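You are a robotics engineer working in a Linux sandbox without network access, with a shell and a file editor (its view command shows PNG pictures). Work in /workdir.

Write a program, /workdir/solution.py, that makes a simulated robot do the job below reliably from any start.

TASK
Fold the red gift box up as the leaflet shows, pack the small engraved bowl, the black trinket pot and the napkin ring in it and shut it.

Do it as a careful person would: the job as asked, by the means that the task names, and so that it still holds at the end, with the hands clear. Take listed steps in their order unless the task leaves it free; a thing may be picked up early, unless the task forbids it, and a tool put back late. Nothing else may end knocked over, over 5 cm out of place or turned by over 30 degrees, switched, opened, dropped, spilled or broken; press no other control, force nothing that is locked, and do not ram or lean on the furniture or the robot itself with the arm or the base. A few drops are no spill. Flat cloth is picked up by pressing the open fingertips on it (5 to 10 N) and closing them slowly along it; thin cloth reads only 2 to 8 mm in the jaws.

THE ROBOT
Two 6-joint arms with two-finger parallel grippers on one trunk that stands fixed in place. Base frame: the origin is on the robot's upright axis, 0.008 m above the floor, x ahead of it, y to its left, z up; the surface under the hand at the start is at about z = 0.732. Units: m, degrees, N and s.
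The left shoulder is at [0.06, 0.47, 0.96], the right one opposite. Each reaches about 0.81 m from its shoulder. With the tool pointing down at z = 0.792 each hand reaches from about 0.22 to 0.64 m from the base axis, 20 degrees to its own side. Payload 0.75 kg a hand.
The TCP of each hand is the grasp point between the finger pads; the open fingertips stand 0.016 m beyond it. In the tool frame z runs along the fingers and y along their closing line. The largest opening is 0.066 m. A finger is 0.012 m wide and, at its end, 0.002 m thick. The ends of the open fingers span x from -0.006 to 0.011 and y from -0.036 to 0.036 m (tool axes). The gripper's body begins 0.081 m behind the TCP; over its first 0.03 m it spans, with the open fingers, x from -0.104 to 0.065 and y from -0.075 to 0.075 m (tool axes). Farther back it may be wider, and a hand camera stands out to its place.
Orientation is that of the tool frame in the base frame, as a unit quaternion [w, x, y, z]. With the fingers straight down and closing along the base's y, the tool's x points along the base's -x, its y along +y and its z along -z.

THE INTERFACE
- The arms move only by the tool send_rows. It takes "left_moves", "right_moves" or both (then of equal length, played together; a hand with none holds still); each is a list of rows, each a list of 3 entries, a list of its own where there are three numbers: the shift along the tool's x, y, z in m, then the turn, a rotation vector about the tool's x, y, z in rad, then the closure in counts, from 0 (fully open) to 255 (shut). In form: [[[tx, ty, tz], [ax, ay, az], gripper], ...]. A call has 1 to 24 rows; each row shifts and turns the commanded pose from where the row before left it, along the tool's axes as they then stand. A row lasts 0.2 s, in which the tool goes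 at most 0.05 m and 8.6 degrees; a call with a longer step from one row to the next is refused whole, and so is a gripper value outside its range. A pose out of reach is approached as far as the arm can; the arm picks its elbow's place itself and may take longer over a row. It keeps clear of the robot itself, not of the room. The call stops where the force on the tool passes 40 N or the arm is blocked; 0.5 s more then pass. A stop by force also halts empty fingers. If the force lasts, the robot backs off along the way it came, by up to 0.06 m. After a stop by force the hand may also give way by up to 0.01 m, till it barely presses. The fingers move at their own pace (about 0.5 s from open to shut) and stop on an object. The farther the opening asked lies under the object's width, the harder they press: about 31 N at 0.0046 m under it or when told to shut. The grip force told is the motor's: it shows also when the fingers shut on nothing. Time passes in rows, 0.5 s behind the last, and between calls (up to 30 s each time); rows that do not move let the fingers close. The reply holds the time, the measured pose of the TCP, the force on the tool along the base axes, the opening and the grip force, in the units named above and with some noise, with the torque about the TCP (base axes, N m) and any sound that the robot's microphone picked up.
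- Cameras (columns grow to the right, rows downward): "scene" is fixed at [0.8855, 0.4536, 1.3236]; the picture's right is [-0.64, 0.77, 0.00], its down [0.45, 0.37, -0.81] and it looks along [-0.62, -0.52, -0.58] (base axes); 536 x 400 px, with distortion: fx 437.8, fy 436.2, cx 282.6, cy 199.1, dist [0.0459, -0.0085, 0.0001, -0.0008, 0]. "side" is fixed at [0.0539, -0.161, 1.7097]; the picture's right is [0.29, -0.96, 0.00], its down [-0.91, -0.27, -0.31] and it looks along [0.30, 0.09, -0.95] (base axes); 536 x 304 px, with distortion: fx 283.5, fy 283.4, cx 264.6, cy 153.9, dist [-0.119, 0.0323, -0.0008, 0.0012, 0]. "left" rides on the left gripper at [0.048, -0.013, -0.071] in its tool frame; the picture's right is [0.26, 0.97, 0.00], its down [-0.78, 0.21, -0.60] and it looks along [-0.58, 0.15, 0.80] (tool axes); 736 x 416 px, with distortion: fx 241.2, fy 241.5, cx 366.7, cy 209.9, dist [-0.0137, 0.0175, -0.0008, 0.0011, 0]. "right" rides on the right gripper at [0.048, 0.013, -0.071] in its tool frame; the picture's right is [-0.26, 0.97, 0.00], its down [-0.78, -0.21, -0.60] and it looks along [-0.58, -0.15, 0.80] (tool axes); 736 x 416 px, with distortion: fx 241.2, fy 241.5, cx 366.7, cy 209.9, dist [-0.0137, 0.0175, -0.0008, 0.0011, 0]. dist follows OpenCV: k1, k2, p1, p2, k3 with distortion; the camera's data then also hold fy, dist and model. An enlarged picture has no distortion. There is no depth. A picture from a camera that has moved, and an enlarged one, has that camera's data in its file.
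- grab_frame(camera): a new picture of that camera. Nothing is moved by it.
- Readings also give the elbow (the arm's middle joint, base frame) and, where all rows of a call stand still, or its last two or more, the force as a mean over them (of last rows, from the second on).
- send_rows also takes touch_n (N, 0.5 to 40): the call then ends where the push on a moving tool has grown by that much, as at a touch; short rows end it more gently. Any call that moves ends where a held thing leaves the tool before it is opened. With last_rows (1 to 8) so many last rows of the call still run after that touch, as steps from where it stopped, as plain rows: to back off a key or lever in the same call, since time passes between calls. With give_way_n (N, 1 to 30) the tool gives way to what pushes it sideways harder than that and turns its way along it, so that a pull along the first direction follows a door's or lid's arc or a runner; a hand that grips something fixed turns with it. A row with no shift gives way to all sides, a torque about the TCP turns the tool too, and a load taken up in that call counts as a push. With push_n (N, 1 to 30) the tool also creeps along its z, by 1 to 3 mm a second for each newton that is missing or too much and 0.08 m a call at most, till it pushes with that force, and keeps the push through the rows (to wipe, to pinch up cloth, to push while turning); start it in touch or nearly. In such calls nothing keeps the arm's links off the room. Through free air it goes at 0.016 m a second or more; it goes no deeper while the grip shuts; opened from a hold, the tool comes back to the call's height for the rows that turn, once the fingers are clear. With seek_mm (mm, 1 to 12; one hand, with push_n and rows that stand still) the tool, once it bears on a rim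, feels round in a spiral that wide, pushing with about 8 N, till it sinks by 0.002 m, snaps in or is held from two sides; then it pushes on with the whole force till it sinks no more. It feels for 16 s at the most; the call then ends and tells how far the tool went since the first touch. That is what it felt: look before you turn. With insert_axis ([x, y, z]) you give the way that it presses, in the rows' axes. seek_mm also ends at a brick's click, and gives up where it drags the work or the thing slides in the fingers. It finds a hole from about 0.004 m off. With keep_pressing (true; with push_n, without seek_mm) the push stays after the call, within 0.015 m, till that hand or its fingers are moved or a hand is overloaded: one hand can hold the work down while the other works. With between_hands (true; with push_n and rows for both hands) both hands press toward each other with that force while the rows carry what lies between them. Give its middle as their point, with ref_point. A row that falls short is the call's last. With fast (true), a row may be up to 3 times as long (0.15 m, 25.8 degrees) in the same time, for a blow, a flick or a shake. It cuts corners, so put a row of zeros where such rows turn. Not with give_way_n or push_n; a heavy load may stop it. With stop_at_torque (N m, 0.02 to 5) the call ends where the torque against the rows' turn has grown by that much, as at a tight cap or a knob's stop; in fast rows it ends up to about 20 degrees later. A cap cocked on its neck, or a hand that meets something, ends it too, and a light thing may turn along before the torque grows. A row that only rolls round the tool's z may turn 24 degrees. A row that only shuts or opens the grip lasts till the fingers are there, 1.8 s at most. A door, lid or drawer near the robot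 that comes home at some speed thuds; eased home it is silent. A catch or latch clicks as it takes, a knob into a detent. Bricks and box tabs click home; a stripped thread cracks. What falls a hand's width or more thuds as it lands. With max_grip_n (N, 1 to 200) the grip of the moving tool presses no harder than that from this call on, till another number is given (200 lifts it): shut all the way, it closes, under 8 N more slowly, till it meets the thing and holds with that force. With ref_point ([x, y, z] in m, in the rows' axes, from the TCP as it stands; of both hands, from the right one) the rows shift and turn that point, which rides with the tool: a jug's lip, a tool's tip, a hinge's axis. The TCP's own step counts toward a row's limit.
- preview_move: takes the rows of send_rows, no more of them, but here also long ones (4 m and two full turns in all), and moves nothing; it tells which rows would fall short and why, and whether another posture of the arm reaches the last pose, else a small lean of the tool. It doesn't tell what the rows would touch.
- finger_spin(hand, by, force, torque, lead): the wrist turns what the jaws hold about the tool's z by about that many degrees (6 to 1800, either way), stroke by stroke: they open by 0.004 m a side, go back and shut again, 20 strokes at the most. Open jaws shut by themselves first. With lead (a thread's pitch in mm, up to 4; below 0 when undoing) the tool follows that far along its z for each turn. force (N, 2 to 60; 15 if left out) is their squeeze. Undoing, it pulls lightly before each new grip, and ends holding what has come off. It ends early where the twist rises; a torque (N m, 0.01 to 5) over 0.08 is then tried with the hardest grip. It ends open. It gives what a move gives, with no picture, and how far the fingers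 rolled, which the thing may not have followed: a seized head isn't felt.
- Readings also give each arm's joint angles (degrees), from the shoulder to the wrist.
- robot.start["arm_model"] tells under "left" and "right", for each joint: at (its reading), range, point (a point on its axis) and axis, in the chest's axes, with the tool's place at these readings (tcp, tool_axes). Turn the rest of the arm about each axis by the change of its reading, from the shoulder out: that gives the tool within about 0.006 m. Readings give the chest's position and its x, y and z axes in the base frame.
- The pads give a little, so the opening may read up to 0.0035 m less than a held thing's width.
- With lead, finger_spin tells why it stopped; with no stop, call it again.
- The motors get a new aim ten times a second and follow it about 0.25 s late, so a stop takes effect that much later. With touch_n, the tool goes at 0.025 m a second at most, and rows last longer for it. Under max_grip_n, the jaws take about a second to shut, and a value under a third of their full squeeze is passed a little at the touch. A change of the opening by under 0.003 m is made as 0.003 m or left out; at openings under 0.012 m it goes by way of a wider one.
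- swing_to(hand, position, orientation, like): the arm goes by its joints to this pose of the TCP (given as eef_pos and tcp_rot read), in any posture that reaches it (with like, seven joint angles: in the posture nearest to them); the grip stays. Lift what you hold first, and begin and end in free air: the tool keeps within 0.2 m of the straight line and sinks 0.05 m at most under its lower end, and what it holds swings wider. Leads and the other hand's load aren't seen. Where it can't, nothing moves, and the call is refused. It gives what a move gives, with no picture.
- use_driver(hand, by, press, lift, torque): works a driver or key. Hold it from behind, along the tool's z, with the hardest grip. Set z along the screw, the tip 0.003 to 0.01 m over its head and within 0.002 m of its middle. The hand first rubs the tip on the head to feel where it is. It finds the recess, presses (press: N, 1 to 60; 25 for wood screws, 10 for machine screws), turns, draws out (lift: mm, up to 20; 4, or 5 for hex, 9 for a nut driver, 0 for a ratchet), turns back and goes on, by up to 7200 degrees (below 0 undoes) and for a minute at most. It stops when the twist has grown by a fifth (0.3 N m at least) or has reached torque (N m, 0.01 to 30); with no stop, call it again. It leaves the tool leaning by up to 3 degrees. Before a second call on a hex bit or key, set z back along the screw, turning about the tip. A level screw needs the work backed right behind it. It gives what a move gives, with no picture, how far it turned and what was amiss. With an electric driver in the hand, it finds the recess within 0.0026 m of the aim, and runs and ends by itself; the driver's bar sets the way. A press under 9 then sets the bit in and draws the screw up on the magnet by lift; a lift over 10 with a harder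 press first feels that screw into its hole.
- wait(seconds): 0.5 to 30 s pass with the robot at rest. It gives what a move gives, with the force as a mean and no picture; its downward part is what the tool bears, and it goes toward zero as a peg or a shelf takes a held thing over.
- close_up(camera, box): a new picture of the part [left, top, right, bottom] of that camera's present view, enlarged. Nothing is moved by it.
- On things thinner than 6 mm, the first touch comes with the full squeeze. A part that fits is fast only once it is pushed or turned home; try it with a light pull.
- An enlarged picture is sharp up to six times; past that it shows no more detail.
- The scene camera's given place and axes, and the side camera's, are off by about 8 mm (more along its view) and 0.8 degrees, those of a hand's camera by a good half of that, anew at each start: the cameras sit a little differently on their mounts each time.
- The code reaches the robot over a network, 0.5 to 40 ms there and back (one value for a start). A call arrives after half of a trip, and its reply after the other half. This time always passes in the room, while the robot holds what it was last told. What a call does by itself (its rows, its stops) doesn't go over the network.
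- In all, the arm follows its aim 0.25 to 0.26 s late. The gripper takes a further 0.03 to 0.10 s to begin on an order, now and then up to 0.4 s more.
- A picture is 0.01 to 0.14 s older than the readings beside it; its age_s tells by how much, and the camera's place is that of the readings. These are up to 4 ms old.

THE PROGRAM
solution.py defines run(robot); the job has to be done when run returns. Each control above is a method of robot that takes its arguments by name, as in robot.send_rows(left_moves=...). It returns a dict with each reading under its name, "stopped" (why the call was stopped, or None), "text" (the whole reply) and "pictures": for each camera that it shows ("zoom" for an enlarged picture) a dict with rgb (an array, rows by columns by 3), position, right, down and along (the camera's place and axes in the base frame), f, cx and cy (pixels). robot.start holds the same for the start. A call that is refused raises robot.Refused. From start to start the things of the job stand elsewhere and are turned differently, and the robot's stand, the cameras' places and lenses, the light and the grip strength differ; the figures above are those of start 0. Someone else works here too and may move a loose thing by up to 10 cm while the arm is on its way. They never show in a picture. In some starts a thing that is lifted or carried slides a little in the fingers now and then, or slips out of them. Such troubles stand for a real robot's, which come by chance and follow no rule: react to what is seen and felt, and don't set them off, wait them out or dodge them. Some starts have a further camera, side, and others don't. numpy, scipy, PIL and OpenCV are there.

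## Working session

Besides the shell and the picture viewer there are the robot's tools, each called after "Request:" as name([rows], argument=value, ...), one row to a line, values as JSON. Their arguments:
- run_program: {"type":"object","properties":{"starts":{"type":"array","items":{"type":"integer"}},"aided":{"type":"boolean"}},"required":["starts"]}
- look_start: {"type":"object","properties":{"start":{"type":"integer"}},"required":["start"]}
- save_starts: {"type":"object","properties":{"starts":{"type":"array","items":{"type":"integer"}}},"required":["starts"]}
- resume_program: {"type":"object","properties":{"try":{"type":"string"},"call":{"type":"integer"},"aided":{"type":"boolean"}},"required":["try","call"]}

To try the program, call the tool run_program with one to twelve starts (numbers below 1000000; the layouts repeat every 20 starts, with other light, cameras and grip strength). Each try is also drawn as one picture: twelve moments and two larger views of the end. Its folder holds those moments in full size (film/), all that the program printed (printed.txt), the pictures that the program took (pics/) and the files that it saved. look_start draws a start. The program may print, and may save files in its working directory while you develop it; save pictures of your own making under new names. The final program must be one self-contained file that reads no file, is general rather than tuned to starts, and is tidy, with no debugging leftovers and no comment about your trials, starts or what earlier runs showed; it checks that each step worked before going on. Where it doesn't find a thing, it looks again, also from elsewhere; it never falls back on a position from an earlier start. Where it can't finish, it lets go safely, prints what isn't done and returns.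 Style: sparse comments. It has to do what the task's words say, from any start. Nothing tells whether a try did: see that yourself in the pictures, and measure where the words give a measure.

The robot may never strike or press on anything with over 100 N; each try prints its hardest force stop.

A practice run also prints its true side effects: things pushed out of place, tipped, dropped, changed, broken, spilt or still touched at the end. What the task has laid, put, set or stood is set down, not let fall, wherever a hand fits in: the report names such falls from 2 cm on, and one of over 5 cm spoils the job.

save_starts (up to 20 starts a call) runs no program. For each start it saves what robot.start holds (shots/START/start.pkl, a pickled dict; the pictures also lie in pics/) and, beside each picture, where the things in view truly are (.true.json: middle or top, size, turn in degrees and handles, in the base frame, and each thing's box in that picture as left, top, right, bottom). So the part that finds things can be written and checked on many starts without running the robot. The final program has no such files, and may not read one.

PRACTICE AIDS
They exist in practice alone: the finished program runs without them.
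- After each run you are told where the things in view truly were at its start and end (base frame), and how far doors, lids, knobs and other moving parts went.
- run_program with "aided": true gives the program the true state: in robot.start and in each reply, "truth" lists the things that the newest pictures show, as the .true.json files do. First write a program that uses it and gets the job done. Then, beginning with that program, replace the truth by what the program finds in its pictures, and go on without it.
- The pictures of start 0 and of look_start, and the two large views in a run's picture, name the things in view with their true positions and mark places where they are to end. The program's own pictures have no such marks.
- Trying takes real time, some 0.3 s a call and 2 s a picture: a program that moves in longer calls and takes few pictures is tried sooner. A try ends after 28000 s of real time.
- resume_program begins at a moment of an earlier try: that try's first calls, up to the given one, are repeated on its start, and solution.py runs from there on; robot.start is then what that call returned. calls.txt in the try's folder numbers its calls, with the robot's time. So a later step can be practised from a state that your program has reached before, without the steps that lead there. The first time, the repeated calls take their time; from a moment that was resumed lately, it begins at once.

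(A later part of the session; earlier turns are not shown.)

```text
truly, at the start (base frame, m): red gift box middle [0.325, 0.139, 0.738], turned 7.0 degrees; small engraved bowl middle [0.333, -0.304, 0.747], turned 157.0 degrees; red gift box inside top [0.324, 0.14, 0.739], turned 7.0 degrees; black trinket pot middle [0.314, -0.172, 0.748], turned 27.0 degrees; napkin ring middle [0.423, -0.162, 0.749], turned 107.0 degrees; red gift box front wall middle [0.338, 0.026, 0.738], turned to -0.0 degrees (shut 90.0, open 0.0); red gift box wall top middle [0.342, -0.004, 0.738], turned to -0.0 degrees (shut 90.0, open 0.0); red gift box inner wall middle [0.346, -0.033, 0.738], turned to -0.0 degrees (shut 90.0, open 0.0); red gift box right front ear middle [0.46, 0.042, 0.738], turned to -0.0 degrees (shut 90.0, open 0.0); red gift box right side middle [0.447, 0.154, 0.738], turned to 0.0 degrees (shut 90.0, open 0.0); red gift box left front ear middle [0.216, 0.012, 0.738], turned to -0.0 degrees (shut 90.0, open 0.0); red gift box left side middle [0.202, 0.124, 0.738], turned to 0.0 degrees (shut 90.0, open 0.0); red gift box back wall middle [0.311, 0.251, 0.738], turned to -0.0 degrees (shut 90.0, open 0.0); red gift box right back ear middle [0.433, 0.265, 0.738], turned to 0.0 degrees (shut 90.0, open 0.0); red gift box left back ear middle [0.189, 0.235, 0.738], turned to 0.0 degrees (shut 90.0, open 0.0); leaflet middle [0.641, 0.178, 0.869], turned -107.0 degrees
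truly, at the end (base frame, m): red gift box middle [0.361, -0.109, 0.738], turned -3.0 degrees; small engraved bowl middle [0.356, -0.138, 0.75], turned 109.0 degrees; red gift box inside top [0.361, -0.107, 0.739], turned -3.0 degrees; black trinket pot middle [0.314, -0.081, 0.751], turned -19.0 degrees; napkin ring middle [0.411, -0.087, 0.752], turned 122.0 degrees; red gift box wall top middle [0.356, -0.192, 0.791], turned to 88.9 degrees (shut 90.0, open 0.0); red gift box left front ear middle [0.289, -0.188, 0.765], turned to 89.6 degrees (shut 90.0, open 0.0); red gift box front wall middle [0.356, -0.195, 0.765], turned to 89.5 degrees (shut 90.0, open 0.0); red gift box inner wall middle [0.356, -0.188, 0.765], turned to 90.3 degrees (shut 90.0, open 0.0); red gift box lid flap middle [0.357, -0.184, 0.762], turned to 85.2 degrees (shut 90.0, open 0.0); red gift box right front ear middle [0.423, -0.195, 0.765], turned to 89.6 degrees (shut 90.0, open 0.0); red gift box lid middle [0.361, -0.101, 0.788], turned to 94.5 degrees (shut 90.0, open 0.0); red gift box left side middle [0.264, -0.103, 0.765], turned to 89.8 degrees (shut 90.0, open 0.0); red gift box left lid wing middle [0.27, -0.099, 0.767], turned to 93.4 degrees (shut 90.0, open 0.0); red gift box right lid wing middle [0.451, -0.109, 0.767], turned to 93.9 degrees (shut 90.0, open 0.0); red gift box right side middle [0.457, -0.114, 0.765], turned to 89.6 degrees (shut 90.0, open 0.0)
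truly, parts that move: red gift box front wall turns from 90 (shut) to 0 (open) degrees: -0 at the start, -0 to 90.5 on the way, 89.5 at the end; red gift box wall top turns from 90 (shut) to 0 (open) degrees: -0 at the start, -1 to 101.2 on the way, 88.9 at the end; red gift box inner wall turns from 90 (shut) to 0 (open) degrees: -0 at the start, -0 to 108.9 on the way, 90.3 at the end; red gift box right front ear turns from 90 (shut) to 0 (open) degrees: -0 at the start, -22.4 to 149.7 on the way, 89.6 at the end; red gift box right side turns from 90 (shut) to 0 (open) degrees: 0 at the start, 0 to 144.3 on the way, 89.6 at the end; red gift box left front ear turns from 90 (shut) to 0 (open) degrees: -0 at the start, -25.1 to 146.8 on the way, 89.6 at the end; red gift box left side turns from 90 (shut) to 0 (open) degrees: 0 at the start, 0 to 145.3 on the way, 89.8 at the end; red gift box back wall turns from 90 (shut) to 0 (open) degrees: -0 at the start, -0.5 to 90.5 on the way, 87.8 at the end
Trouble: a thing isn't where it was

start 759: the program ran to its end; ended at 1433 s after 681 calls; force stops 0; side effects: none; picture: runs/137_start759/film.png
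truly, at the start (base frame, m): red gift box middle [0.258, 0.208, 0.735], turned 4.0 degrees; small engraved bowl middle [0.463, -0.005, 0.745], turned -161.0 degrees; red gift box inside top [0.257, 0.21, 0.736], turned 4.0 degrees; black trinket pot middle [0.371, -0.173, 0.745], turned -134.0 degrees; napkin ring middle [0.316, -0.088, 0.745], turned 36.0 degrees; red gift box right side middle [0.38, 0.217, 0.735], turned to 0.0 degrees (shut 90.0, open 0.0); red gift box right back ear middle [0.372, 0.329, 0.735], turned to 0.0 degrees (shut 90.0, open 0.0); red gift box inner wall middle [0.271, 0.036, 0.735], turned to -0.0 degrees (shut 90.0, open 0.0); red gift box right front ear middle [0.389, 0.105, 0.735], turned to -0.0 degrees (shut 90.0, open 0.0); red gift box wall top middle [0.268, 0.065, 0.735], turned to -0.0 degrees (shut 90.0, open 0.0); red gift box back wall middle [0.249, 0.321, 0.735], turned to -0.0 degrees (shut 90.0, open 0.0); leaflet middle [0.646, 0.223, 0.866], turned -87.0 degrees; red gift box front wall middle [0.266, 0.095, 0.735], turned to -0.0 degrees (shut 90.0, open 0.0); red gift box right lid wing middle [0.353, 0.441, 0.735], turned to 0.0 degrees (shut 90.0, open 0.0); red gift box lid middle [0.241, 0.429, 0.735], turned to 0.0 degrees (shut 90.0, open 0.0); red gift box left front ear middle [0.143, 0.087, 0.735], turned to -0.0 degrees (shut 90.0, open 0.0)
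truly, at the end (base frame, m): red gift box middle [0.385, -0.112, 0.735], turned -2.0 degrees; small engraved bowl middle [0.391, -0.144, 0.748], turned -70.0 degrees; red gift box inside top [0.385, -0.111, 0.736], turned -2.0 degrees; black trinket pot middle [0.339, -0.086, 0.748], turned -178.0 degrees; napkin ring middle [0.438, -0.089, 0.748], turned 37.0 degrees; red gift box wall top middle [0.382, -0.196, 0.788], turned to 90.2 degrees (shut 90.0, open 0.0); red gift box left front ear middle [0.315, -0.193, 0.762], turned to 89.6 degrees (shut 90.0, open 0.0); red gift box front wall middle [0.382, -0.199, 0.762], turned to 89.5 degrees (shut 90.0, open 0.0); red gift box inner wall middle [0.382, -0.192, 0.762], turned to 89.0 degrees (shut 90.0, open 0.0); red gift box lid flap middle [0.382, -0.188, 0.762], turned to 86.1 degrees (shut 90.0, open 0.0); red gift box right front ear middle [0.449, -0.198, 0.762], turned to 89.6 degrees (shut 90.0, open 0.0); red gift box left side middle [0.289, -0.109, 0.762], turned to 89.6 degrees (shut 90.0, open 0.0); red gift box left lid wing middle [0.294, -0.105, 0.765], turned to 90.7 degrees (shut 90.0, open 0.0); red gift box lid middle [0.386, -0.105, 0.786], turned to 93.7 degrees (shut 90.0, open 0.0); lamp arm middle [0.285, -0.679, 0.775], turned 94.0 degrees; lamp arm middle [0.335, -0.676, 0.775], turned 94.0 degrees
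truly, parts that move: red gift box right side turns from 90 (shut) to 0 (open) degrees: 0 at the start, 0 to 144.4 on the way, 89.6 at the end; red gift box right back ear turns from 90 (shut) to 0 (open) degrees: 0 at the start, -22.4 to 147.9 on the way, 89.5 at the end; red gift box inner wall turns from 90 (shut) to 0 (open) degrees: -0 at the start, -0 to 109.9 on the way, 89 at the end; red gift box right front ear turns from 90 (shut) to 0 (open) degrees: -0 at the start, -22.5 to 149.7 on the way, 89.6 at the end; red gift box wall top turns from 90 (shut) to 0 (open) degrees: -0 at the start, -0.1 to 101.1 on the way, 90.2 at the end; red gift box back wall turns from 90 (shut) to 0 (open) degrees: -0 at the start, -0.3 to 90.5 on the way, 87.7 at the end; red gift box front wall turns from 90 (shut) to 0 (open) degrees: -0 at the start, -0 to 90.5 on the way, 89.5 at the end; red gift box right lid wing turns from 90 (shut) to 0 (open) degrees: 0 at the start, 0 to 158.5 on the way, 93.2 at the end
```

```bash
cd /workdir && for d in runs/136_start7* runs/137_start7*; do echo "== $d: $(wc -l < $d/printed.txt) lines: $(tail -3 $d/printed.txt | tr '\n' '|' | cut -c1-200)"; done; ls runs/137_start754 runs/137_start754/film; echo; grep -n -i "force\b.*stop\|stopped" runs/136_start746/calls.txt | grep -v -i touch | cut -c1-250 | head; echo; grep -n "open(\|truth\|pickle\|np.load\|imread\|imwrite\|\.save(" solution.py; grep -n "^import\|^from" solution.py; grep -n "#" solution.py | head -60; python3 -m pyflakes solution.py 2>&1 | head
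```

```text
== runs/136_start740: 0 lines: 
== runs/136_start741: 0 lines: 
== runs/136_start742: 1 lines: Trouble: a thing isn't where it was|
== runs/136_start743: 0 lines: 
== runs/136_start744: 0 lines: 
== runs/136_start745: 0 lines: 
== runs/136_start746: 1 lines: Trouble: a thing isn't where it was|
== runs/136_start747: 0 lines: 
== runs/136_start748: 1 lines: Trouble: a thing isn't where it was|
== runs/136_start749: 0 lines: 
== runs/137_start750: 0 lines: 
== runs/137_start751: 0 lines: 
== runs/137_start752: 0 lines: 
== runs/137_start753: 1 lines: Trouble: a thing isn't where it was|
== runs/137_start754: 0 lines: 
== runs/137_start755: 0 lines: 
== runs/137_start756: 0 lines: 
== runs/137_start757: 1 lines: Trouble: a thing isn't where it was|
== runs/137_start758: 1 lines: Trouble: a thing isn't where it was|
== runs/137_start759: 0 lines: 
runs/137_start754:
calls.txt
film
film.png
pics
printed.txt
solution.py

runs/137_start754/film:
00_0s.png
01_38s.png
02_99s.png
03_143s.png
04_228s.png
05_322s.png
06_502s.png
07_694s.png
08_858s.png
09_1009s.png
10_1240s.png
11_1394s.png


2:import collections
3:import contextlib
4:import functools
5:import itertools
6:import math
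7:import re
9:import cv2
10:import numpy as np
11:from scipy.signal import fftconvolve
12:from scipy.spatial import cKDTree
13:from scipy.spatial.transform import Rotation
125:# The blank in its own frame: x toward the far side wall, y toward the lid, z up, origin mid-floor.
216:# Cross-sections of a finger from its tip back, in the tool's frame with y from the closing face.
288:# Per joint: stiffness (N m per degree), friction's play (degrees), and play and sag per N m of weight borne.
836:# Views of the table: fingertip x, y and height, lean toward x and y, and the way that the camera looks.
976:# The fingertip's x and y for the views of the part of the table where the things lie.
1279:        # Leaving toward the middle draws the side most of the way upright again.
1440:        # A lid that has been folded before gives way more easily, so its flap is met lower down.
1456:# Where the box lies for its folds: x, y, and a point of its frame that needs table under it and room from the robot.
1465:# A flap that is lifted off the table. `lift` and `sweep` say where the right hand holds (x, y) and where along the edge
1466:# the left hand works, in mm; `leans` are the right hand's, then the left's along the edge and outward.
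python3.13: No module named pyflakes
```

```bash
cd /workdir && python3 - <<'E'
from PIL import Image, ImageDraw
import glob
ds=sorted(glob.glob('runs/136_start7*'))+sorted(glob.glob('runs/137_start7*'))
W,H=320,200
sheet=Image.new('RGB',(W*5,H*4))
for i,d in enumerate(ds):
    im=Image.open(d+'/film.png').convert('RGB').crop((960,400,1280,600))
    ImageDraw.Draw(im).text((5,185),d[-3:],fill=(255,255,0))
    sheet.paste(im,((i%5)*W,(i//5)*H))
sheet.save('/tmp/ends_136_137.png')
E
```

```text
(no output)
```

View /tmp/ends_136_137.png

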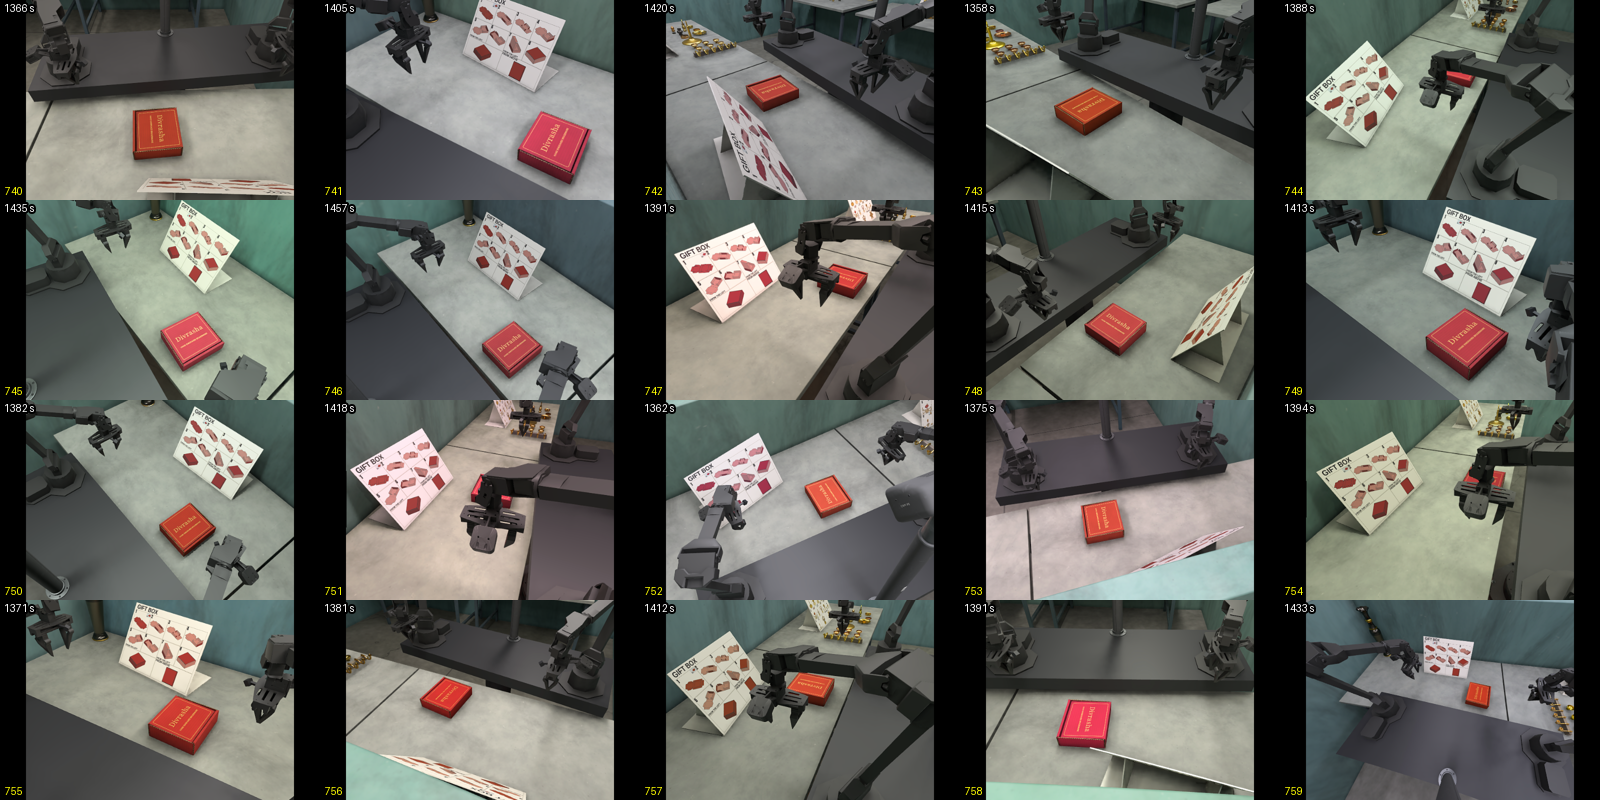

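```bash
cd /workdir && cmp solution.py runs/137_start759/solution.py && cmp solution.py runs/136_start740/solution.py && echo identical; grep -n "isn't where it was" solution.py; head -c 600 runs/136_start746/calls.txt; echo; grep -n -i "40 N\|passed\|overload\|blocked" runs/136_start746/calls.txt | cut -c1-300 | head
```

```text
identical
964:            raise Lost("the box isn't where it was")
1001:            raise Failed("a thing isn't where it was")
1 1.6 s swing_to
2 3.0 s swing_to
3 5.6 s send_rows
4 8.8 s send_rows
5 8.8 s grab_frame
6 11.2 s send_rows
7 11.2 s grab_frame
8 13.4 s send_rows
9 13.5 s grab_frame
10 17.9 s send_rows
11 17.9 s grab_frame
12 23.4 s send_rows
13 26.5 s send_rows
14 26.6 s grab_frame
15 32.0 s send_rows
16 34.3 s send_rows
17 38.5 s send_rows
18 38.6 s grab_frame
19 41.0 s send_rows
20 41.0 s grab_frame
21 43.4 s send_rows
22 43.4 s grab_frame
23 47.9 s send_rows
24 47.9 s grab_frame
25 52.9 s send_rows
26 53.0 s grab_frame
27 56.8 s send_rows
28 56.8 s grab_frame
29 66.5 s send_rows
30 66.5 s grab_frame
31 6
```

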